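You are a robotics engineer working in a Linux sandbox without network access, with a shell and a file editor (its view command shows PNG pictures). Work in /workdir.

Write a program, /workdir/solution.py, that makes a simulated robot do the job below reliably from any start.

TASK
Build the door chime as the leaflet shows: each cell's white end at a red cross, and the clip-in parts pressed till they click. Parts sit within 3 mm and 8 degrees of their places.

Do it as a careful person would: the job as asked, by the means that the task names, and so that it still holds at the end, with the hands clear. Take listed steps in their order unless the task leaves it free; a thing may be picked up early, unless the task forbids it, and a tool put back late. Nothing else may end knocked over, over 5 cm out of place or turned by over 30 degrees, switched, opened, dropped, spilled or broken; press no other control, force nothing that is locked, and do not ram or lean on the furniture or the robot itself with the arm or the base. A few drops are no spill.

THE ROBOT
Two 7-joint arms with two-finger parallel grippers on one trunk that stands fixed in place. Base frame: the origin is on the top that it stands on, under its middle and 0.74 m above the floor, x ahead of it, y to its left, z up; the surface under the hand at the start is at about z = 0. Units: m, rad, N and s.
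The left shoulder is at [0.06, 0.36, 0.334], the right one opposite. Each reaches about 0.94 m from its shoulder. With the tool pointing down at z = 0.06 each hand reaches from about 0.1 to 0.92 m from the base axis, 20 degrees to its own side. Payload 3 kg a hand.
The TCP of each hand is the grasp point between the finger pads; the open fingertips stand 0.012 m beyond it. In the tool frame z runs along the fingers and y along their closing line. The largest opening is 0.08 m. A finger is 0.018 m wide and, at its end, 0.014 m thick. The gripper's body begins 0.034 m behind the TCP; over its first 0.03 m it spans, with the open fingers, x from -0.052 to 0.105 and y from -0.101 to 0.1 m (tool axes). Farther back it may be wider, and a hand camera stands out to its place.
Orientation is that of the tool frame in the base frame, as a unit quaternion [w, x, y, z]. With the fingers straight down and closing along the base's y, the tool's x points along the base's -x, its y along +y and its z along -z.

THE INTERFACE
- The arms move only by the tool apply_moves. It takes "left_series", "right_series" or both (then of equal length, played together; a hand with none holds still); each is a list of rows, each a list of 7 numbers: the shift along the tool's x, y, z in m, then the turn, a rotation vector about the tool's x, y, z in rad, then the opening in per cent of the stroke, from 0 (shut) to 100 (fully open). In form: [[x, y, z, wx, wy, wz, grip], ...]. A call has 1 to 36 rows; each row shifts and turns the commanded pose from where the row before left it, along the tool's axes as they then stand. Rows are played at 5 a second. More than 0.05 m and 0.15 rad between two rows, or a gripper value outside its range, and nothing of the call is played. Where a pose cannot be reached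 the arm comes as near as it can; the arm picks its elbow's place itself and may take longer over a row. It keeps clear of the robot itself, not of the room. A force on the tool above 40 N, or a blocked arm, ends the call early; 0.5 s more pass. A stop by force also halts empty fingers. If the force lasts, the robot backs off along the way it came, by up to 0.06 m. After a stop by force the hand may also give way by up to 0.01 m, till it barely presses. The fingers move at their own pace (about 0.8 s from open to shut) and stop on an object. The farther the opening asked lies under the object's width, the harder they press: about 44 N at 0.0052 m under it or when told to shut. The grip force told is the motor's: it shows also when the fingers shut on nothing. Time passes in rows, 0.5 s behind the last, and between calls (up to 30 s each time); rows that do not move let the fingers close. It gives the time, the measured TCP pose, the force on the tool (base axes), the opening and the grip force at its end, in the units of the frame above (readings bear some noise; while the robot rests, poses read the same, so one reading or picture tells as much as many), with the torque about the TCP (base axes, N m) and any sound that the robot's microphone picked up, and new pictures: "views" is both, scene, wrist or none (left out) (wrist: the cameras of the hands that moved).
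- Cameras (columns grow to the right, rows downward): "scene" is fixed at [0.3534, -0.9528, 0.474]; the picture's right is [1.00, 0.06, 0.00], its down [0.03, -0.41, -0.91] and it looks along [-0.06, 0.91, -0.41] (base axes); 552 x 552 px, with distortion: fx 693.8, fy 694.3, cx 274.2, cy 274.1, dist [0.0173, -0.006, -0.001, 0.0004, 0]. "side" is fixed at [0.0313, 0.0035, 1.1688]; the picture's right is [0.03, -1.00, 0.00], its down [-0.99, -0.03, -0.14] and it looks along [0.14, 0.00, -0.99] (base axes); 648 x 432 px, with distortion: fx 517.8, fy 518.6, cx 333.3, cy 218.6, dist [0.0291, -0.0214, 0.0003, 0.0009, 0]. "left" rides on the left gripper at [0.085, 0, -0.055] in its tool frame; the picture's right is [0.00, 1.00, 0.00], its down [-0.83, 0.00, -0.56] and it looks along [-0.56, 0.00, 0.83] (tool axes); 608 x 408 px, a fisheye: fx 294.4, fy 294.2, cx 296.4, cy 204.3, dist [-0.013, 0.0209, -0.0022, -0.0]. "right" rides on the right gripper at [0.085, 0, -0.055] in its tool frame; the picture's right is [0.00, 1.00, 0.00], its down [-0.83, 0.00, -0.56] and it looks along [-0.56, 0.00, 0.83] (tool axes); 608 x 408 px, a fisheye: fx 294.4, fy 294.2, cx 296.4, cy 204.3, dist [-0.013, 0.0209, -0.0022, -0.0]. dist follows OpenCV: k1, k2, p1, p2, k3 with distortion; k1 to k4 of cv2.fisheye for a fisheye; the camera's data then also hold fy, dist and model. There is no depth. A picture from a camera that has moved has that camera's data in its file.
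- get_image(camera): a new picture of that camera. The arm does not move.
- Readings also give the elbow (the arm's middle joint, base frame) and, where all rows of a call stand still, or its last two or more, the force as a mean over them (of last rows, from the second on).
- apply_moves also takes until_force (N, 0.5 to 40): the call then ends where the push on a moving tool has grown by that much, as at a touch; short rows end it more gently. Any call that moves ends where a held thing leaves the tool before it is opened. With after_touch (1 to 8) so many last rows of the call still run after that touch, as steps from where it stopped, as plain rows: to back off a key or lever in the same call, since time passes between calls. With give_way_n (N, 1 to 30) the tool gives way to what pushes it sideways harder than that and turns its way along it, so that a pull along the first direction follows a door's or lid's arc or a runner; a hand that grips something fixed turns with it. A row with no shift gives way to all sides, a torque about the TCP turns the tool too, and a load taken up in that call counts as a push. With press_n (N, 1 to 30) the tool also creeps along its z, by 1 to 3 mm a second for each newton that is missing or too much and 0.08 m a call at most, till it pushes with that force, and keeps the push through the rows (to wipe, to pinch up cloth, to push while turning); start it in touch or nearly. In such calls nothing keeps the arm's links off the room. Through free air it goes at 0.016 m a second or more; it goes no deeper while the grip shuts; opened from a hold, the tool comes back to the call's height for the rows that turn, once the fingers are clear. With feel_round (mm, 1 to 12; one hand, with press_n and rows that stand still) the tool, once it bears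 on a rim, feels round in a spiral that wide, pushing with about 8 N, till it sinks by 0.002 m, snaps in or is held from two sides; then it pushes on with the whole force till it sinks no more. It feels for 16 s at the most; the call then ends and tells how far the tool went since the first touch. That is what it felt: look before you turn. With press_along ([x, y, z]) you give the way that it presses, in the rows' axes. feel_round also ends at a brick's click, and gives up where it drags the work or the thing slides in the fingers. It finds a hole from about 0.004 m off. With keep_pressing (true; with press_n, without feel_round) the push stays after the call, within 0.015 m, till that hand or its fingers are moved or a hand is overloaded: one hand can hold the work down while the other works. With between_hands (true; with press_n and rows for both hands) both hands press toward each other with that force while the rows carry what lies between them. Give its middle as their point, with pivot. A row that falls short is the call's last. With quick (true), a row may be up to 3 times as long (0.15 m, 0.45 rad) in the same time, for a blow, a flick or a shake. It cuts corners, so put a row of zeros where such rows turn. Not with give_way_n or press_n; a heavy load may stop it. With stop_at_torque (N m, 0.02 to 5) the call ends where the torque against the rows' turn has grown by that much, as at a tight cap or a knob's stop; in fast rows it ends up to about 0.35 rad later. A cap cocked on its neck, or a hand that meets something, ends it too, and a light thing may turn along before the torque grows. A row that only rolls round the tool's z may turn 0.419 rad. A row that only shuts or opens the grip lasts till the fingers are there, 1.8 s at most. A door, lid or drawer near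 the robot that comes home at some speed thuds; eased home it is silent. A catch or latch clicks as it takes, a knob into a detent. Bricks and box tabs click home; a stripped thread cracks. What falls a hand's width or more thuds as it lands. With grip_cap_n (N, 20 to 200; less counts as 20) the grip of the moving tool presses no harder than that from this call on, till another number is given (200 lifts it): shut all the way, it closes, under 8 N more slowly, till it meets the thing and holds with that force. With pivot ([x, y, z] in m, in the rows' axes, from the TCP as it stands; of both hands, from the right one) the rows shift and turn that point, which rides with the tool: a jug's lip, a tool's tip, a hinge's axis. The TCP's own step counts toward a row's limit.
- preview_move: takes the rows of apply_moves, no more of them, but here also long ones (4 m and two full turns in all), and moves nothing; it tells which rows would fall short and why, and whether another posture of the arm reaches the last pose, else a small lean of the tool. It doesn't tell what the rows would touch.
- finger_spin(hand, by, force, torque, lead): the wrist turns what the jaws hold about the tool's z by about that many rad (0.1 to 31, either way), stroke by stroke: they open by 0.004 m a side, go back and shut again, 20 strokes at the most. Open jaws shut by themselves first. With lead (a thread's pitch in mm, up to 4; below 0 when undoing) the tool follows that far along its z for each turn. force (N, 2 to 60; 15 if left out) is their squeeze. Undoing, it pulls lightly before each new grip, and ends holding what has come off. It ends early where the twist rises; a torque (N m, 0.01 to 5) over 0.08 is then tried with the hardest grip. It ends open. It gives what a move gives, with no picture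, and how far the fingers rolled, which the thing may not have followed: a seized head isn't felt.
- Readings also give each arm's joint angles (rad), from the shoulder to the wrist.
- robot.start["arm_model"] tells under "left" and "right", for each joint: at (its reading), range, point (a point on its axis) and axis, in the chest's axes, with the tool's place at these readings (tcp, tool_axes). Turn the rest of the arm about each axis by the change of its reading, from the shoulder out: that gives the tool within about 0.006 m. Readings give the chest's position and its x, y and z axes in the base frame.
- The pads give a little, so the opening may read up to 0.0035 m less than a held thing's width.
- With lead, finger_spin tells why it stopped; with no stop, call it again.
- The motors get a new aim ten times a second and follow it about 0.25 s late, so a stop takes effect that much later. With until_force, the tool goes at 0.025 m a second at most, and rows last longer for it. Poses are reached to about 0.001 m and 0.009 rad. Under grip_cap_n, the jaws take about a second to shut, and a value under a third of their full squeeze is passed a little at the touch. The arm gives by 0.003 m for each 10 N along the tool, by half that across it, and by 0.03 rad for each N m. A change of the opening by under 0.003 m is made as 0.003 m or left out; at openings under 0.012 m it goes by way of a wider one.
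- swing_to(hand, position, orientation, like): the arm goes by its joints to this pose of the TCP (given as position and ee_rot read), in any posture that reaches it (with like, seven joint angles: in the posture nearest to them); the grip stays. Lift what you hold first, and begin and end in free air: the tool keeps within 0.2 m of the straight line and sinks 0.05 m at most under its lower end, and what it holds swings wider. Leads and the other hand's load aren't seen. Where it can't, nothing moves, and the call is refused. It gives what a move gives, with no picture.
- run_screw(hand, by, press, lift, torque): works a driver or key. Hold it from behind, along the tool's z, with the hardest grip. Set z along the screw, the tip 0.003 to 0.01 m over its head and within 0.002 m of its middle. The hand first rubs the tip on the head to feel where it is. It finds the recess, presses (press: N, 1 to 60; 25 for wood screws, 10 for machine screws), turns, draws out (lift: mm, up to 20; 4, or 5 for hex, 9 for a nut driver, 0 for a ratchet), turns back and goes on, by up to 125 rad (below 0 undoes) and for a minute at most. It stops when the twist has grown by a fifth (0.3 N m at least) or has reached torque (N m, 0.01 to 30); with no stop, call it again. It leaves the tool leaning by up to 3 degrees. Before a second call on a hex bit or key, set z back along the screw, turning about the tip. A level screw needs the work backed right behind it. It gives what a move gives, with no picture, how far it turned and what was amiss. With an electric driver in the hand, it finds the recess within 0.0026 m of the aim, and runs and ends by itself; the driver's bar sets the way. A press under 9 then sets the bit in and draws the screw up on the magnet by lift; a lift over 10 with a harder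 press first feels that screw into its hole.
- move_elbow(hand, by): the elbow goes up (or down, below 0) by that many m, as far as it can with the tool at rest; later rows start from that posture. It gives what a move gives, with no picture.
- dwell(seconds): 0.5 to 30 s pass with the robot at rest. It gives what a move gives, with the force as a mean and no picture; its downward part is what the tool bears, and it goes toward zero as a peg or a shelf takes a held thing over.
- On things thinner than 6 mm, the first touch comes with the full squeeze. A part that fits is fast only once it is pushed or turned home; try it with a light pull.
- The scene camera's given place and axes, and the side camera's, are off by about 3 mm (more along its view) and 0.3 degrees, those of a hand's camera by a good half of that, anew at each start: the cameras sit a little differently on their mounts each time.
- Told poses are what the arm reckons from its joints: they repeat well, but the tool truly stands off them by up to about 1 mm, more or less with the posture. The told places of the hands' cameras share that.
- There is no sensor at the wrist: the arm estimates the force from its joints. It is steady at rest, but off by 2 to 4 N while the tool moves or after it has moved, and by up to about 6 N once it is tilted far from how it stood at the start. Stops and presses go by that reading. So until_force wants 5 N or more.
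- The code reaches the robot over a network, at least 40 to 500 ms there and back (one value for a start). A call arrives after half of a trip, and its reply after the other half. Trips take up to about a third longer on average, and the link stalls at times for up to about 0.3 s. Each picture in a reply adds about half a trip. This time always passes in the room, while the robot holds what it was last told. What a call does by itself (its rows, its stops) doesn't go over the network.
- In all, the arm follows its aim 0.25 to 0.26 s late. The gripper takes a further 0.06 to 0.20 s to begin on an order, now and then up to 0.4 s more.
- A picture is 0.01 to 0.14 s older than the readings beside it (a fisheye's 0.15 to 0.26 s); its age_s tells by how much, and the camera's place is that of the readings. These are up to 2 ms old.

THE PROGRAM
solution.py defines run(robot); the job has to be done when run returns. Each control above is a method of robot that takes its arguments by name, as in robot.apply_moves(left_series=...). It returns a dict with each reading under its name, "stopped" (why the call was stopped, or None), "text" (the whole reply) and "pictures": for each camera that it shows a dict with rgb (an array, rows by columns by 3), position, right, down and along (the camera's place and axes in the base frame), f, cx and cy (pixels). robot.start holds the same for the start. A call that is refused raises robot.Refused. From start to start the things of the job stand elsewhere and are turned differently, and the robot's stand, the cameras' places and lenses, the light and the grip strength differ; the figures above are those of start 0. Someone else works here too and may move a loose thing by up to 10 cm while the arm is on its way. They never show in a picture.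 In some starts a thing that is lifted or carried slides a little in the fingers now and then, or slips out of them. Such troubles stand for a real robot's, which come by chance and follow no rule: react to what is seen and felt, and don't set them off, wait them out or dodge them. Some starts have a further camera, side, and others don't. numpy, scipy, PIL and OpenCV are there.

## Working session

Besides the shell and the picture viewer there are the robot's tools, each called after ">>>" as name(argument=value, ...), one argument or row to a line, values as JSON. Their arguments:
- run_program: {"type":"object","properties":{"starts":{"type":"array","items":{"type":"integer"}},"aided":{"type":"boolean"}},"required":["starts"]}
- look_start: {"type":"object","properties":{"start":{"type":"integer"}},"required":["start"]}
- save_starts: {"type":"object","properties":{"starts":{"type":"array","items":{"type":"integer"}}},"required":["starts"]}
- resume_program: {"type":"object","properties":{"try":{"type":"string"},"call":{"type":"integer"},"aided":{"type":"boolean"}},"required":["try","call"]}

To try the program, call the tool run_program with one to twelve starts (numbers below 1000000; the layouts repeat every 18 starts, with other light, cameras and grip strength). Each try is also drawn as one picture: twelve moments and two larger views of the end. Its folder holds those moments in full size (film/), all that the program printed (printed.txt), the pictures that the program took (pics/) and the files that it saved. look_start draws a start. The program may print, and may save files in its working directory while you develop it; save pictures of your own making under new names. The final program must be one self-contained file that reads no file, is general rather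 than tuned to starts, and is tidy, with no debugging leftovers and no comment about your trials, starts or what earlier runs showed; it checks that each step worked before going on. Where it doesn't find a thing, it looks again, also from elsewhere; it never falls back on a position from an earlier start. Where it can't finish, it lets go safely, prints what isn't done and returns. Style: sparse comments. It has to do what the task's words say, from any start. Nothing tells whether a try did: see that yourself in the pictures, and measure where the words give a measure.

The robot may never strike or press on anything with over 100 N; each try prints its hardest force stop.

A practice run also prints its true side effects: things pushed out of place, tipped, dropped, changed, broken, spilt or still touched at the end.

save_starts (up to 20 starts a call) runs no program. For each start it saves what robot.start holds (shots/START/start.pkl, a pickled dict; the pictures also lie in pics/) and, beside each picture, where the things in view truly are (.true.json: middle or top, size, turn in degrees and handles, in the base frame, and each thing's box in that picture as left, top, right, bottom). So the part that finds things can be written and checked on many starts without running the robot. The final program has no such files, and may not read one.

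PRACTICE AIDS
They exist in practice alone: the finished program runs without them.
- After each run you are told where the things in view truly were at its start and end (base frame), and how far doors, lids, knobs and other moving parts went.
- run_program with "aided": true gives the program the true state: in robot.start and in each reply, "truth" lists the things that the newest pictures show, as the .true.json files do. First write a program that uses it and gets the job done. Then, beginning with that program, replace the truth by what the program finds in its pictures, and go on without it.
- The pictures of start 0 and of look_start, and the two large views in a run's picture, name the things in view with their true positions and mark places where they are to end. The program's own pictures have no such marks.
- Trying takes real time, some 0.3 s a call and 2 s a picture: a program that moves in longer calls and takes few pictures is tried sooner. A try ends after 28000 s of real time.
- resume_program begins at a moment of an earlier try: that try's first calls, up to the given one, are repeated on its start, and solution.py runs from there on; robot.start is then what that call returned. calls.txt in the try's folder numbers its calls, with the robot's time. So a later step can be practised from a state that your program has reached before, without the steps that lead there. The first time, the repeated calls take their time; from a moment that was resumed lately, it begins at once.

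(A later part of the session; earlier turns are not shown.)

View /workdir/runs/017_start37/film.png

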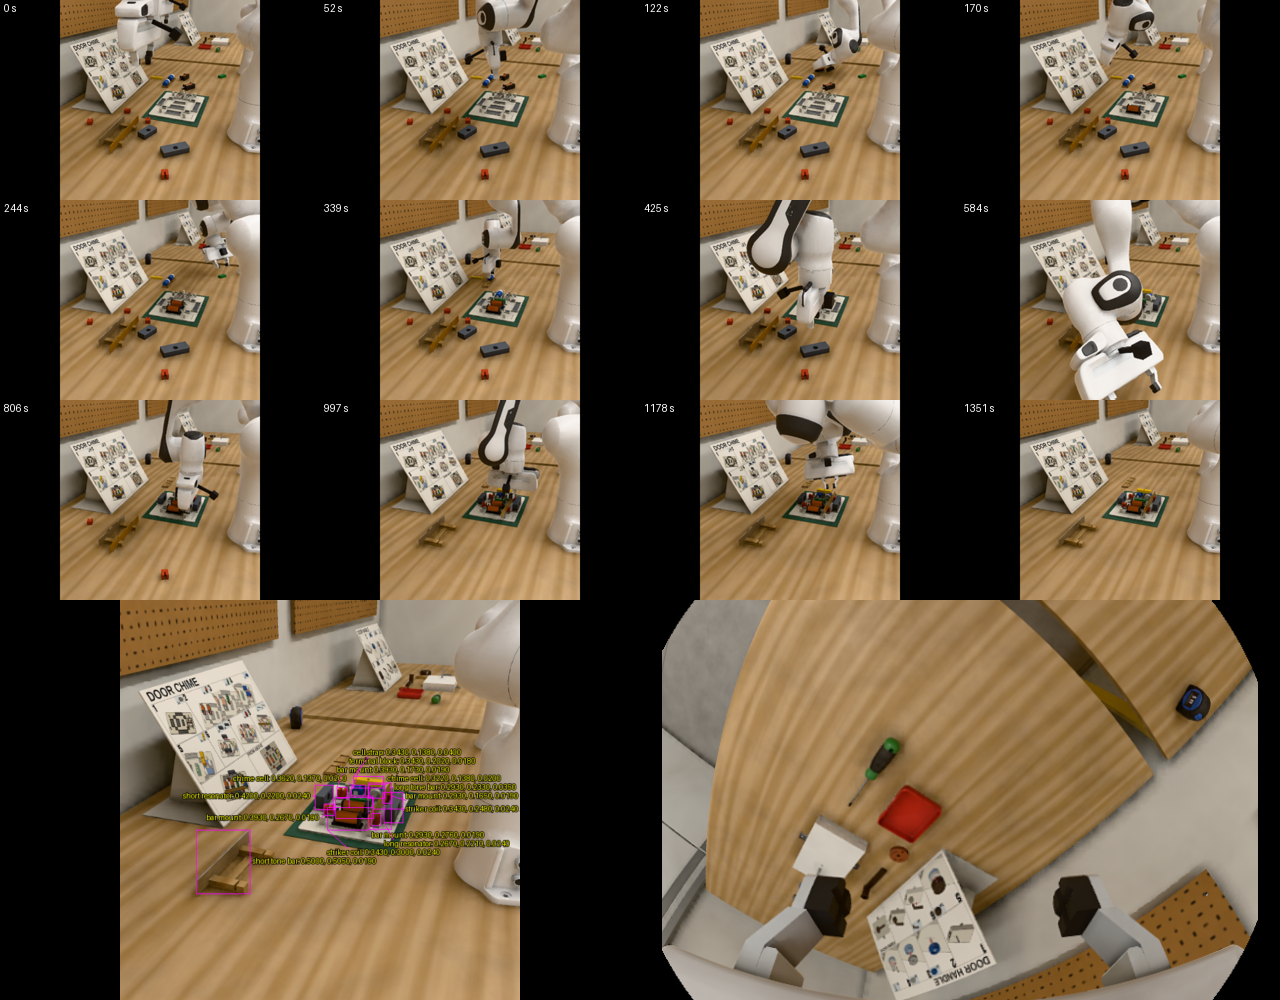

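```bash
cd /workdir; export OMP_NUM_THREADS=1; ./lg.sh runs/017_start37/log.txt | sed -n '/move long tone/,$p' | cut -c1-150 | head -60; tail -3 runs/017_start3[678]/log.txt | cut -c1-100; cat > x.py <<'E'
from dev import *
import sys
ims=[]
for f in sys.argv[2:]:
    v=loadv(f'runs/{sys.argv[1]}/v{int(f):03d}.pkl'); im=draw(v,[],1,gamma=0.9); cv2.putText(im,f,(5,25),0,.8,(0,255,255),2); ims.append(im)
save('v/a.png',grid(ims,3))
E
cp x.py show.py; python show.py 017_start37 35 37 41 42 45 47
```

```text
 946.6 move long tone bar left (450.5 504.7 19.0 mm) (0 0 1) -> (291.8 220.4 18.0 mm) (0 0 1) True
 955.1 locate [-0.8 -0.2 0.0 mm | 0.0 0.0 -0.2 deg] 0.976   [v107] l
 959.6 at part [0.4 0.4 -0.2 mm | -0.1 0.1 0.3 deg]
 960.8 width -0.0005   [v108] l
 960.8 hold [-12.7 -0.0 -0.0 mm | 0.0 0.0 0.0 deg] 1
 972.4 hold [-12.3 0.0 -0.0 mm | -0.0 -0.0 0.0 deg] 1   [v109] l
 972.4 plate [0.8 0.4 -0.5 mm | -0.0 -0.0 -0.2 deg] 0.546
 976.5    touch r15 F [0.3, 1.1, 0.4] z 56.9 w 2.5
 976.5 bar down [-0.3 -0.1 8.9 mm | -0.0 -0.2 -0.2 deg]
 977.7 hold [0.0 0.0 -0.0 mm | 0.0 0.0 -0.0 deg] 0   [v110] l
 977.7 plate [-0.2 -0.4 -0.3 mm | -0.0 0.0 0.1 deg] 0.615
 980.9    touch r9 F [-0.5, 0.9, 1.5] z 57.2 w 2.5
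 980.9 bar down [0.0 -0.1 9.2 mm | 0.2 -0.0 -0.3 deg]
 982.0 hold [-13.2 0.0 -0.0 mm | 0.0 0.0 -0.0 deg] 1   [v111] l
 982.0 plate [0.4 0.3 0.5 mm | -0.0 0.0 -0.0 deg] 0.666
 985.5    touch r10 F [-0.4, 1.3, -1.7] z 58.0 w 2.5
 985.5 bar down [-0.9 -0.3 10.0 mm | -0.3 -0.2 0.1 deg]
 986.6 hold [-8.7 0.0 -0.0 mm | 0.0 0.0 -0.0 deg] 1   [v112] l
 986.6 plate [-0.1 -0.2 0.1 mm | -0.0 0.0 -0.0 deg] 0.525
 989.9    touch r10 F [-0.9, -1.2, 3.9] z 56.4 w 2.5
 989.9 bar down [0.6 0.7 8.4 mm | 0.2 -0.2 0.3 deg]
 992.8 plate [-0.8 1.1 1.3 mm | -0.0 0.0 0.2 deg] 0.491   [v113] l
 996.8    touch r13 F [1.3, 2.8, 3.4] z 59.8 w 0.0
 996.8 push 15 [0.7 0.5 3.5 mm | -0.3 0.2 -0.2 deg] False
 998.8    touch r7 F [1.1, 1.5, 3.9] z 59.7 w 0.0
 998.8 push 26 [-0.5 -1.0 3.4 mm | 0.1 -0.1 0.1 deg] False
1000.9    stop: stopped in row 8 (left hand): the force on the tool passed its limit at 44 N (the readings are from after the stop); the commanded pos
1000.9 push 37 [0.1 -0.2 3.2 mm | 0.4 0.2 0.1 deg] False
1002.1 PRINT the long tone bar is not home; trying again
1021.4 locate [2.2 125.0 0.4 mm | 0.0 0.0 -0.5 deg] 0.996   [v115] l
1021.4 move long tone bar right (294.6 347.7 39.6 mm) (0 0 1) -> (291.9 221.6 18.0 mm) (0 0 1) True
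1030.2     ! swing_clear raised no way for the right arm
1030.2     noway goals 1 [-0.88, -0.45, -0.01, -2.2, -0.0, 1.75, 0.0] (319.3 -686.5 460.5 mm)
1030.2     ! travel raised no way for the right arm
1030.2 PRINT no way for the right arm; trying again
1042.3 move long tone bar left (294.6 347.7 39.6 mm) (0 0 1) -> (350.0 680.0 0.0 mm) (0 0 1) False   [v116] l
1067.3 locate [-1.1 -71.0 -0.2 mm | 0.0 0.0 -0.2 deg] 0.46   [v117] l
1067.3 PRINT the long tone bar is not where it was; trying again
1098.2 locate [0.2 -2.5 -0.0 mm | -0.0 -0.0 0.2 deg] 0.936   [v119] l
1098.2 move long tone bar left (293.7 274.2 39.3 mm) (0 0 1) -> (291.9 221.6 18.0 mm) (0 0 1) True
1122.3 locate [-0.2 2.3 0.0 mm | 0.0 0.0 -0.2 deg] 0.882   [v120] l
1126.9 at part [0.1 -0.2 0.1 mm | 0.0 0.2 -0.2 deg]
1128.1 width -0.0005   [v121] l
1128.1 hold [-10.7 0.0 0.0 mm | 0.0 0.0 0.0 deg] 1
1130.4 hold [-9.4 0.0 0.0 mm | 0.0 0.0 0.0 deg] 1   [v122] l
1130.4 plate [0.7 -2.2 0.7 mm | -0.0 -0.0 -0.1 deg] 0.579
1134.8    touch r14 F [-1.8, 0.2, 4.1] z 54.8 w 2.5
1134.8 bar down [0.1 0.3 6.8 mm | -0.1 -0.2 0.3 deg]
1137.5 plate [0.1 1.7 0.3 mm | -0.0 0.0 -0.3 deg] 0.466   [v123] l
1141.4    touch r12 F [0.1, 0.2, 2.7] z 60.8 w 0.0
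1141.4 push 15 [0.4 0.2 4.5 mm | 0.1 -0.1 0.1 deg] False
1142.5 PRINT the long tone bar is not home; trying again
1169.8 locate [0.9 13.0 -0.0 mm | 0.0 -0.0 -0.5 deg] 0.987   [v125] l
1169.8     . toward  cpu 5.24 True
1169.8 move long tone bar left (293.9 232.8 37.8 mm) (0 0 1) -> (190.0 -40.0 0.0 mm) (0 0 1) False
1178.2 locate [-1.5 1.0 -0.0 mm | -0.0 0.0 0.2 deg] 0.753   [v126] l
1182.8 at part [0.9 -0.1 0.9 mm | -0.1 -0.2 -0.1 deg]
1183.8 width 0.0018
1185.8 PRINT the fingers did not get the long tone bar; trying again
1204.6 locate [0.5 -0.3 0.0 mm | 0.0 -0.0 -0.2 deg] 0.991   [v128] ltail: option used in invalid context -- 3
```

View /workdir/v/a.png

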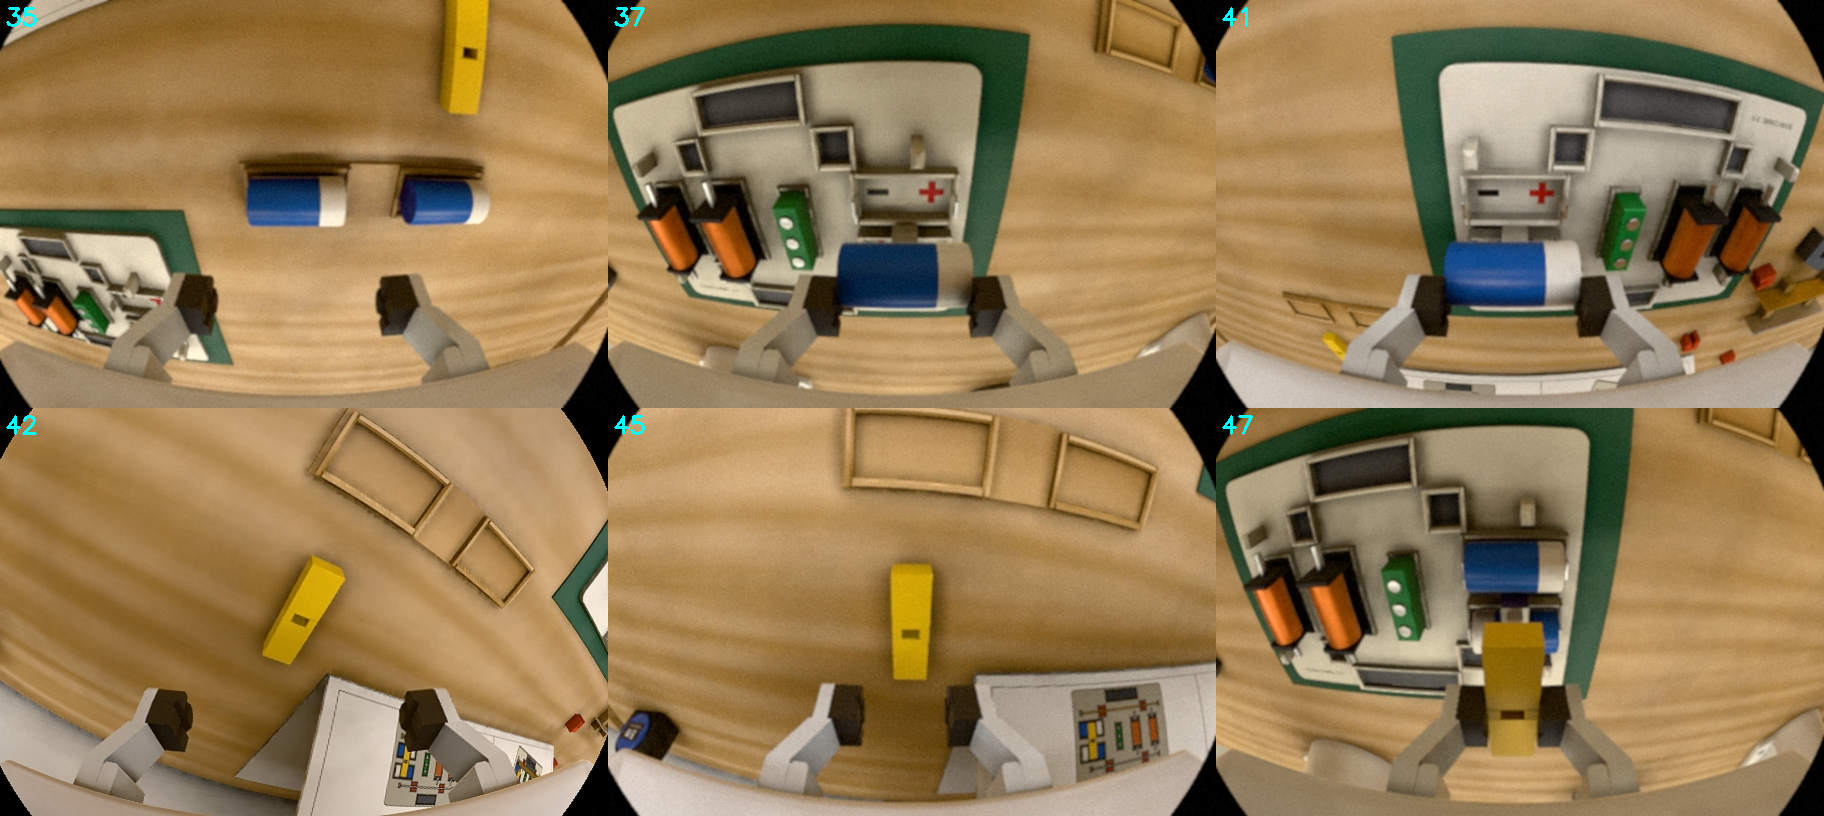

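```bash
cd /workdir; for s in 36 37 38 39; do echo "== $s"; W=135 ./lg.sh runs/017_start$s/log.txt | grep "hold \|push\|bar down\|PRINT\|left the\|passed its" | sed -e 's/ | -*0.0 -*0.0 [-0-9.]* deg//' -e 's/\] \([0-9.]*\)/ q\1/' -e 's/push \([0-9]*\) \[[-0-9.]* [-0-9.]* \([-0-9.]*\) mm.*deg.*\(True\|False\).*/p\1 \2 \3/' -e 's/hold \[\([-0-9.]*\) \([-0-9.]*\) [-0-9.]* mm q\([0-9.]*\) *\(.v[0-9]*.\)*.*/h \1 q\3 \4/' -e 's/; trying again.*//' -e 's/^ *[0-9.]* //' -e 's/ *stop: stopped.*passed.*/LIMIT/' -e 's/ *stop: stopped.*left the.*/DROP/' -e 's/PRINT the .* arm stopped.*//' -e 's/False/-/; s/True/CLICK\n/' -e 's/bar down \[[-0-9.]* [-0-9.]* \([-0-9.]*\) mm.*/bd \1/' -e 's/PRINT no way.*/NOWAY/' | tr '\n' ';' | sed 's/;;/\n/g; s/\[v/v/g; s/\]//g'; echo; done
```

```text
== 36
h -0.4 q0.813 ;h 0.0 q0.773 v021;p15 1.2 -;p26 -0.8 CLICK
NOWAY;h -0.0 q0.781 ;h 0.1 q0.822 v027;p15 1.3 -;p26 -0.2 CLICK
h -0.0 q0.622 ;h 0.0 q0.8 v036;push 15 [0.4 0.3 2.3 mm q-;p26 0.9 CLICK
h -0.4 q0.722 ;h -0.2 q0.913 v040;p15 -0.3 -;h -0.1 q0.703 ;h -0.1 q0.874 v044;p15 -0.3 -;PRINT the strap is not where it was;NOWAY;h 0.2 q0.42 ;h 0.1 q0.72 v052;p15 1.1 -;p26 -0.2 CLICK
NOWAY;h -0.2 q0.945 ;h 1.1 q0.806 v066;p15 6.6 -;h 0.2 q0.77 v067;p15 6.8 -;h 0.2 q0.615 v068;p15 6.6 -;h 0.0 q0.645 v069;p15 6.2 -;h 0.2 q0.638 v070;p15 6.0 -;h 0.1 q0.62 v071;p15 6.5 -;PRINT the long resonator does not go into its place;h -0.0 q0.982 ;h 0.8 q0.862 v080;p15 4.0 -;push 15 [0.0 -0.2 0.6 mm q-;p26 -0.1 CLICK
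NOWAY;NOWAY;PRINT the short resonator is not where it was;PRINT the fingers met something on their way to the short resonator;NOWAY;h -1.3 q0.779 ;h -0.1 q0.767 v100;p15 -0.4 CLICK
h -0.8 q0.84 ;h 0.3 q0.905 v108;p15 1.1 -;p26 1.3 -;LIMIT;p37 -0.2 CLICK
h -2.0 q1 ;h 0.2 q0.909 v116;p15 2.9 -;p26 3.9 -;LIMIT;p37 3.3 -;p15 1.5 -;p26 0.2 CLICK
h -1.0 q0.985 ;h -0.1 q1 v125;p15 3.8 -;p26 4.0 -;LIMIT;p37 3.7 -;push 15 [0.1 -0.4 1.3 mm q-;p26 1.6 -;push 37 [-0.2 0.5 0.3 mm qCLICK
h -2.0 q0.995 ;h 0.0 q1 v134;push 15 [0.1 -0.1 4.7 mm q-;h 0.0 q0.727 v135;push 15 [-0.9 -0.0 3.6 mm q-;p26 3.5 -;p37 3.3 -;p15 0.2 CLICK
h -0.7 q1 ;h 0.1 q1 v140;bd 6.7;p15 0.2 -;h -0.3 q1 ;h -0.3 q1 v145;bd 7.1;PRINT the back plate is not where it was;PRINT the fingers did not get the short tone bar;PRINT the short tone bar is not where it was;h -7.4 q1 ;h -0.0 q1 v158;bd 6.7;p15 0.1 -;PRINT The door chime is built.;
== 37
h 0.7 q0.814 ;h 0.1 q0.83 v019;p15 2.3 -;p26 0.6 CLICK
h 0.1 q0.824 ;h -0.0 q0.869 v027;p15 0.2 CLICK
h 0.1 q0.592 ;h 0.1 q0.75 v033;p15 0.1 CLICK
h -1.3 q0.665 ;h 0.0 q1 v037;p15 -0.4 -;h -0.5 q0.661 ;h -0.0 q0.936 v041;p15 -0.1 -;h 0.3 q0.415 ;h -0.1 q0.711 v047;p15 1.7 -;p26 0.5 CLICK
h -1.0 q0.737 ;NOWAY;h -0.5 q0.681 ;h 1.0 q0.784 v062;p15 0.7 -;p26 -0.6 CLICK
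h -0.5 q0.749 ;h 1.1 q0.757 v068;PRINT the short resonator has slid in the fingers;h -0.3 q0.571 ;h 0.8 q0.776 v075;p15 3.4 -;p26 -1.3 CLICK
h -0.8 q0.846 ;h -0.2 q0.923 v083;p15 4.0 -;p26 0.1 CLICK
h -1.0 q0.909 ;h -0.1 q0.955 v091;p15 3.4 -;p26 -0.4 CLICK
h -0.6 q0.836 ;h 0.1 q1 v097;p15 3.1 -;push 26 [-0.7 0.5 -0.3 mm qCLICK
h -0.9 q1 ;h 0.1 q1 v105;p15 4.4 -;p26 3.8 -;LIMIT;p37 -0.4 CLICK
h -12.7 q1 ;h -12.3 q1 v109;bd 8.9;h 0.0 q0 v110;bd 9.2;h -13.2 q1 v111;bd 10.0;h -8.7 q1 v112;bd 8.4;p15 3.5 -;p26 3.4 -;LIMIT;p37 3.2 -;PRINT the long tone bar is not home;NOWAY;PRINT the long tone bar is not where it was;h -10.7 q1 ;h -9.4 q1 v122;bd 6.8;p15 4.5 -;PRINT the long tone bar is not home;PRINT the fingers did not get the long tone bar;PRINT the long tone bar is not where it was;PRINT the long tone bar is not where it was;PRINT the long tone bar is not where it was;PRINT the long resonator is not where it was;PRINT Stopped, as the long resonator is not where it was. Not fitted: long tone bar, short tone bar.;
== 38
h -0.5 q0.451 ;h 0.1 q0.442 v021;p15 2.3 -;p26 -1.3 CLICK
h -0.6 q0.774 ;h 0.0 q0.76 v028;p15 -0.2 CLICK
h -0.7 q0.644 ;h -0.0 q0.63 v036;p15 0.6 -;p26 -0.6 CLICK
h -0.8 q0.624 ;h 0.9 q0.871 v040;p15 1.6 -;p26 -0.0 -;h -1.3 q0.666 ;h 0.6 q0.931 v044;p15 8.5 -;h -0.5 q0.913 v045;p15 8.4 -;h 0.2 q0.911 v046;p15 0.0 -;PRINT the strap is not where it was;h -2.0 q0.48 ;h 4.0 q0.708 v055;PRINT the strap has slid in the fingers;h 1.0 q0.717 ;h 0.0 q0.865 v061;p15 1.7 -;p26 0.5 CLICK
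PRINT the long resonator is not where it was;PRINT the long resonator is not where it was;h 0.1 q0.908 ;h 0.5 q0.838 v077;p15 5.8 -;h -0.3 q0.64 v078;p15 6.0 -;h 0.1 q0.704 v079;p15 6.5 -;h 0.1 q0.7 v080;p15 1.5 CLICK
NOWAY;NOWAY;NOWAY;h -1.1 q0.814 ;h 1.2 q0.751 v093;p15 -0.1 CLICK
h -1.6 q0.945 ;h 0.1 q0.962 v101;p15 4.2 -;p26 4.3 -;LIMIT;p37 -0.4 CLICK
NOWAY;NOWAY;NOWAY;NOWAY;NOWAY;NOWAY;DROP
DROP;    ! travel raised the right arm stopped: stopped in row 4 (right hand): the held thing left the tool; the commanded pose is no
h -0.6 q0.994 ;h -0.1 q0.545 v118;p15 2.0 -;push 26 [-0.5 0.3 0.3 mm qCLICK
NOWAY;h -0.6 q0.909 ;h 0.1 q1 v126;p15 1.2 -;p26 0.1 CLICK
h -1.6 q0.793 ;h 0.5 q0.765 v134;p15 4.7 -;h -0.2 q0.727 v135;p15 4.2 -;p26 4.0 -;LIMIT;p37 2.9 -;p15 1.4 -;p26 0.1 CLICK
h -10.9 q1 ;h 10.6 q1 v140;PRINT the back plate is not where it was;h -0.0 q1 ;h -0.1 q1 v146;PRINT the back plate is not where it was;h -0.2 q1 ;h -0.7 q1 v152;bd 6.0;PRINT the back plate is not where it was;PRINT the long tone bar is not where it was;PRINT the short resonator is not where it was;DROP
PRINT the fingers did not get the long tone bar;PRINT the fingers did not get the long tone bar;PRINT the fingers did not get the long tone bar;PRINT Stopped, as the fingers did not get the long tone bar. Not fitted: long tone bar, short tone bar.;
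== 39
h -1.8 q0.498 ;DROP;    ! swing_clear raised the right arm stopped: stopped (right hand): the held thing left the tool; the commanded pose is now th;    ! travel raised the right arm stopped: stopped (right hand): the held thing left the tool; the commanded pose is now the mea
NOWAY;h -1.5 q0.694 ;h -0.1 q0.692 v037;p15 1.1 -;p26 -0.4 CLICK
h -0.5 q0.646 ;DROP
h -0.5 q0.638 ;h -0.1 q0.559 v049;p15 0.2 CLICK
h -0.1 q0.622 ;h 0.0 q0.622 v056;p15 1.3 -;p26 1.4 -;p37 -0.1 CLICK
h -1.4 q0.706 ;h 0.3 q0.781 v060;p15 -0.6 -;h -1.1 q0.648 ;h 0.4 q0.899 v064;p15 -0.1 -;h -0.1 q0.384 ;h -0.1 q0.899 v068;p15 0.9 -;p26 -0.3 CLICK
DROP;    ! travel raised the right arm stopped: stopped in row 10 (right hand): the held thing left the tool; the commanded pose is n
h -1.6 q0.757 ;h 0.9 q0.88 v081;p15 1.4 -;p26 -0.1 CLICK
h -1.2 q0.714 ;h 1.3 q0.756 v089;PRINT the short resonator has slid in the fingers;h 0.6 q0.788 ;h -0.1 q0.755 v097;p15 1.3 -;push 26 [0.1 -0.2 0.0 mm qCLICK
h -1.0 q0.976 ;h -0.1 q0.643 v106;push 15 [0.0 -0.7 5.3 mm q-;h -0.0 q0.778 v107;push 15 [-0.2 -0.7 5.3 mm q-;h 0.0 q0.846 v108;push 15 [-0.2 0.2 6.0 mm q-;h -0.2 q0.5 v109;p15 4.2 -;p26 4.5 -;h 0.2 q0.889 v110;p15 5.1 -;h -0.1 q0.852 v111;p15 6.2 -;PRINT the bar mount does not go into its place;h -0.8 q1 ;h -0.1 q1 v118;LIMIT;p15 0.2 CLICK
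h -2.2 q0.55 ;h -0.1 q0.5 v126;p15 3.9 -;p26 4.1 -;LIMIT;p37 3.2 -;p15 0.6 CLICK
h -0.9 q0.923 ;h -0.1 q1 v133;p15 4.3 -;p26 3.7 -;p37 3.7 -;p15 0.8 CLICK
NOWAY;NOWAY;NOWAY;NOWAY;NOWAY;NOWAY;NOWAY;NOWAY;NOWAY;PRINT Stopped, as no way for the left arm. Not fitted: bar mount, long tone bar, short tone bar.;
```

```bash
cd /workdir; export OMP_NUM_THREADS=1; cat > picks.py <<'E'
from dev import *
import re,glob
def picks(runs):
    """(run, kind, locate view, grip view, [plate views]) of each seat pick"""
    out=[]
    for r in runs:
        cur=None; last=None
        for l in open(r+'/log.txt'):
            m=re.search(r'\[v(\d+)\]',l)
            if m: last=int(m.group(1)); continue
            w=l.split()
            if len(w)<2: continue
            if w[1]=='move':
                name=re.search(r'move (.*) (left|right)',l).group(1); cur=dict(run=r,kind=KINDS[name],loc=None,grip=None,plate=[],push=[]) if w[-1]=='True' else None
                if cur: out.append(cur)
            elif cur is None: continue
            elif w[1]=='locate' and cur['loc'] is None: cur['loc']=last
            elif w[1]=='hold':
                if cur['grip'] is None: cur['grip']=last
                else: cur['plate'].append(last)
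            elif w[1]=='push' and w[2]=='15': cur['push'].append(float(w[5]))
            elif w[1]=='PRINT': cur=None
    return [p for p in out if p['grip'] is not None]
def V(p,i): return loadv(f"{p['run']}/v{i:03d}.pkl")
def setup(p):
    k=p['kind']; a,g=V(p,p['loc']),V(p,p['grip'])
    near=lambda v:min((i for i,(n,q) in enumerate(v.d['loose']) if n==k.name),key=lambda i:np.linalg.norm(v.d['loose'][i][1][:2,3]-v.tool[:2,3]))
    i=near(a); return k,a,g,g.d['loose'][near(g)][1],scene_of(a,i)
E
cat > x.py <<'E'
from picks import *
P=picks(sorted(glob.glob('runs/017*')))
ims=[]
for p in [p for p in P if p['kind'] is MOUNT][1:17:5]:
    k,a,g,pose,others=setup(p); h=V(p,p['plate'][0])
    q,_=fit([g],k.shape,pose,others,(2*MM,2*MM,FIXED,FIXED,FIXED,.1),(8,4,2))
    ims+=overlay(a,k.shape,[pose],others,5,(72,80))[1:]+overlay(g,k.shape,[pose,q],others,4,(90,100))+overlay(h,k.shape,[h.tool@h.d['held'][1]],scene_of(h),4,(90,100))[1:]
save('v/a.png',grid(ims,5))
E
python x.py
```

```text
(no output)
```

View /workdir/v/a.png

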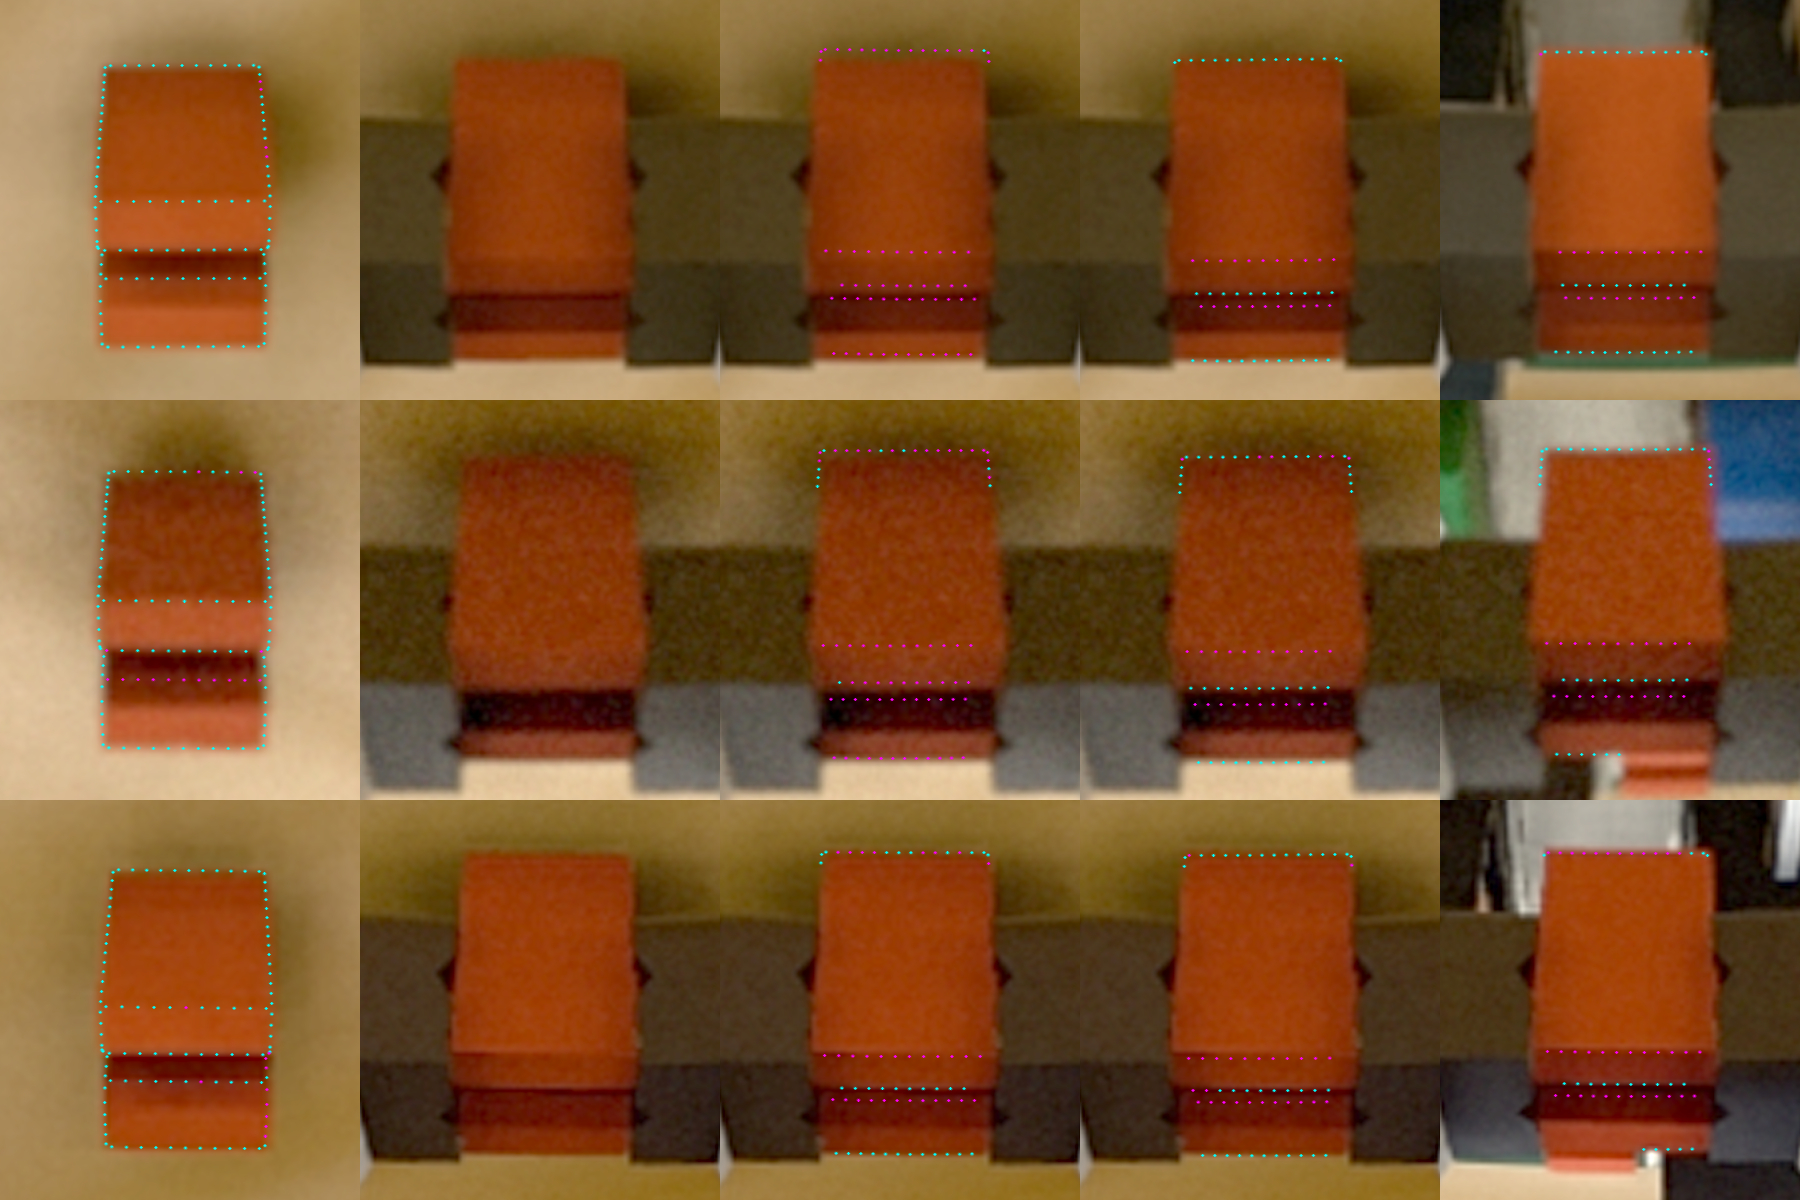

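```bash
cd /workdir; export OMP_NUM_THREADS=1; cat > x.py <<'E'
from picks import *
P=picks(sorted(glob.glob('runs/017*'))); rows=[]
for p in P:
    if p['kind'] in BARS: continue
    k,a,g,pose,others=setup(p)
    grip=min(seat_grips(k),key=lambda G:np.dot(gap(pose@G.pose,g.tool),(1,.01)))
    miss=(inverse(pose@grip.pose)@g.tool)[:3,3]*1e3
    nominal=g.tool@inverse(grip.shut)
    q,ql=fit([g],k.shape,nominal,others,IN_FINGERS,(8,4,2),g.tool[:3,:3]); hx=step_between(inverse(g.tool)@nominal,inverse(g.tool)@q)[:2]*1e3
    q2,_=fit([g],k.shape,nominal,others,(2*MM,.5*MM,2*MM,FIXED,FIXED,.004),(8,4,2),g.tool[:3,:3]); h2=step_between(inverse(g.tool)@nominal,inverse(g.tool)@q2)[:3]*1e3
    q3,_=fit([a],k.shape,pose,others,(2*MM,2*MM,2*MM,FIXED,FIXED,.01),(3,2)); 
    rows.append((p['run'][-2:]+g.d['side'][0],k.name,*miss,*hx,h2[0],h2[2],(q3[2,3]-pose[2,3])*1e3,g.mount[2,3]*1e3+55))
pickle.dump(rows,open('/tmp/rows.pkl','wb'))
A=np.array([r[2:] for r in rows]); X=np.c_[A[:,0],A[:,2],np.ones(len(A))]
c=np.linalg.lstsq(X,A[:,3],rcond=None)[0]; print('hx ~ miss x, miss z, 1',c,'resid',np.std(A[:,3]-X@c),'raw',A[:,3].std(), 'miss mean/std',A[:,:3].mean(0),A[:,:3].std(0))
print('hy ~ miss y',np.polyfit(A[:,1],A[:,4],1),A[:,4].std())
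for key in (0,1):
    for n in sorted(set(r[key] for r in rows)):
        m=np.array([r[key]==n for r in rows]); print('%-16s'%n,m.sum(),'hx,hy,h2x,h2z,hoverdz,mountz',A[m,3:].mean(0),A[m,3:].std(0))
E
python x.py
```

```text
hx ~ miss x, miss z, 1 [-0.8  -0.86 -0.53] resid 0.5033380689022031 raw 0.6884396766667918 miss mean/std [0.09 0.07 0.1 ] [0.37 0.4  0.42]
hy ~ miss y [-0.06  0.17] 0.23387515770602488
36l              4 hx,hy,h2x,h2z,hoverdz,mountz [-1.19 -0.21 -0.61 -0.48  1.58 -0.61] [0.88 0.06 0.71 0.15 0.46 0.  ]
36r              9 hx,hy,h2x,h2z,hoverdz,mountz [-0.37  0.11 -0.41  0.06  0.64  0.87] [0.41 0.12 0.46 0.47 1.19 0.  ]
37l              14 hx,hy,h2x,h2z,hoverdz,mountz [-0.44  0.33 -0.26 -0.31  0.62 -3.88] [0.55 0.16 0.52 0.47 0.95 0.  ]
38l              1 hx,hy,h2x,h2z,hoverdz,mountz [ 0.07  0.51 -0.18  0.53  0.   -0.28] [0. 0. 0. 0. 0. 0.]
38r              12 hx,hy,h2x,h2z,hoverdz,mountz [-0.8   0.05 -0.17 -0.5   1.23 -0.66] [0.67 0.23 0.84 0.6  0.72 0.  ]
39l              6 hx,hy,h2x,h2z,hoverdz,mountz [-0.94  0.23 -0.2  -0.65  1.72 -0.77] [0.83 0.11 0.6  0.46 0.57 0.  ]
39r              9 hx,hy,h2x,h2z,hoverdz,mountz [-0.95  0.23  0.1  -0.74  0.59 -0.21] [0.61 0.23 0.5  0.4  0.65 0.  ]
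bar mount        16 hx,hy,h2x,h2z,hoverdz,mountz [-1.16  0.07 -0.68 -0.4   1.85 -1.39] [0.53 0.18 0.46 0.44 0.31 1.49]
cell             8 hx,hy,h2x,h2z,hoverdz,mountz [-0.86  0.44 -0.41 -0.32 -0.54 -0.97] [0.45 0.12 0.19 0.34 0.44 1.77]
coil             10 hx,hy,h2x,h2z,hoverdz,mountz [-0.52  0.11  0.48 -0.76  0.76 -0.82] [0.68 0.24 0.58 0.56 0.37 1.61]
long resonator   6 hx,hy,h2x,h2z,hoverdz,mountz [-0.54  0.28 -0.28 -0.23  0.26 -1.09] [0.58 0.22 0.3  0.53 0.24 2.03]
short resonator  6 hx,hy,h2x,h2z,hoverdz,mountz [-0.63  0.19 -0.4  -0.48  0.65 -1.51] [0.66 0.18 0.66 0.37 0.39 1.77]
strap            5 hx,hy,h2x,h2z,hoverdz,mountz [ 0.06  0.12  0.45 -0.33  0.9  -1.2 ] [0.7  0.2  0.27 0.69 0.53 1.35]
terminal block   4 hx,hy,h2x,h2z,hoverdz,mountz [-0.19  0.04 -0.29  0.15  2.03 -0.97] [0.3  0.18 0.43 0.68 0.75 1.77]
```

```bash
cd /workdir; ls; wc -l src/*.py; cat build.sh; cat exp/log.py
```

```text
__pycache__
ba.py
build.sh
dev.py
exp
fake.py
fake0.py
fk.sh
kin0.py
lg.sh
lib0.py
m_parts.py
m_plate.py
m_plate2.py
m_plate3.py
mksub.py
mktruth.py
picks.py
pics
plan_test.py
plate_fit.pkl
plate_fit3.pkl
runs
shots
show.py
solution.py
src
src_bak1
start0
t1.py
t2.py
t3.py
t4.py
t5.py
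t6.py
truth.py
v
vis.py
x.py
  133 src/a_geom.py
  125 src/b_models.py
  240 src/c_view.py
  111 src/c_wfind.py
  115 src/c_xchart.py
   76 src/d_arm.py
  109 src/e_room.py
  234 src/f_move.py
   93 src/g_grips.py
  170 src/h_bench.py
   82 src/i_plan.py
  417 src/j_work.py
 1905 total
#!/bin/bash
# build.sh [extra files]: joins the sources (and an experiment) into solution.py
cat src/*.py "$@" > solution.py; python -m py_compile solution.py && wc -l solution.py


import pickle, time, os
np.set_printoptions(precision=2, suppress=True, linewidth=200)
_log = open('log.txt', 'w', buffering=1); _clock = [0.0]; _count = [0]; _t0 = time.time(); B = [None]
def _show(a):
    if isinstance(a, np.ndarray) and a.shape == (6,): return '[%s mm | %s deg]' % (' '.join('%.1f' % v for v in a[:3] * 1e3), ' '.join('%.1f' % v for v in a[3:] / DEG))
    if isinstance(a, np.ndarray) and a.shape == (3,): return '(%s)' % ' '.join('%.0f' % v for v in a) if np.abs(a).sum() == 1 else '(%s mm)' % ' '.join('%.1f' % v for v in a * 1e3)
    if isinstance(a, (float, np.floating)): return '%.3g' % a
    if isinstance(a, tuple): return '<' + ' '.join(map(_show, a)) + '>'
    return str(a)
def note(*a):
    print('%6.1f' % _clock[0], *map(_show, a), file=_log)
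_print = print
def print(*a, **k):
    _print(*a, **k)
    if 'file' not in k: note('PRINT', *a)
_snap = Arm.view
def _view(self, reply):
    view = _snap(self, reply); b = B[0]
    if not os.environ.get('NOSAVE'):
      with open('v%03d.pkl' % _count[0], 'wb') as f:
        pickle.dump(dict(image=view.image.clip(0, 255).astype(np.uint8), focal=view.focal, centre=view.centre, dist=view.dist, tool=view.tool, tcp=self.pose, angles=self.angles, mount=view.mount, width=self.width, side=self.side,
                         held=self.held and (self.held.kind.name, self.held.in_hand), plate=b.plate, loose=[(p.kind.name, p.pose) for p in b.loose], seated=[(k.name, s) for k, s in b.seated], leaflet=b.leaflet), f)
    note('  [v%03d] %s real %.0f cpu %.0f' % (_count[0], self.side, time.time() - _t0, time.process_time())); _count[0] += 1
    return view
Arm.view = _view
_take = Arm.take
def _taken(self, reply):
    _clock[0] = reply['clock']
    if reply.get('stopped') or reply.get('heard'):
        note('   stop:', reply.get('stopped'), '| heard:', reply.get('heard'), '| F', np.array(reply[self.side + '_ft_force']).round(1).tolist(), 'z %.1f w %.1f' % (reply[self.side + '_position'][2] * 1e3, reply[self.side + '_width'] * 1e3))
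    return _take(self, reply)
Arm.take = _taken
_init = Bench.__init__
def _made(self, robot):
    B[0] = self; _init(self, robot)
Bench.__init__ = _made
def _logged(cls, name):
    inner = getattr(cls, name)
    def outer(self, *a, **k):
        t = time.process_time()
        try:
            result = inner(self, *a, **k)
        except Trouble as trouble:
            note('    !', name, 'raised', trouble); raise
        if time.process_time() - t > 3 and cls is Planner or name in ('swing',): note('    .', name, getattr(self, 'side', ''), 'cpu', time.process_time() - t, result is not False)
        return result
    setattr(cls, name, outer)
for _c, _n in ((Arm, 'swing_clear'), (Arm, 'travel'), (Planner, 'toward'), (Scout, 'look'), (Scout, 'search'), (Builder, 'set_down')): _logged(_c, _n)
_sc = Arm.swing_clear
def _swing_clear(self, room, goals):
    state = dict(side=self.side, angles=self.angles, pose=self.pose, room=room, goals=goals, boxes=self.boxes())
    try:
        return _sc(self, room, goals)
    except Trouble:
        state['room'] = dict(detail=vars(room.detail), bulk=vars(room.bulk), other=room.other); state['boxes'] = [vars(b) for b in state['boxes']]
        pickle.dump(state, open('noway%04d.pkl' % _clock[0], 'wb')); note('    noway goals', len(goals), self.angles.round(2).tolist(), self.pose[:3, 3]); raise
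Arm.swing_clear = _swing_clear
```

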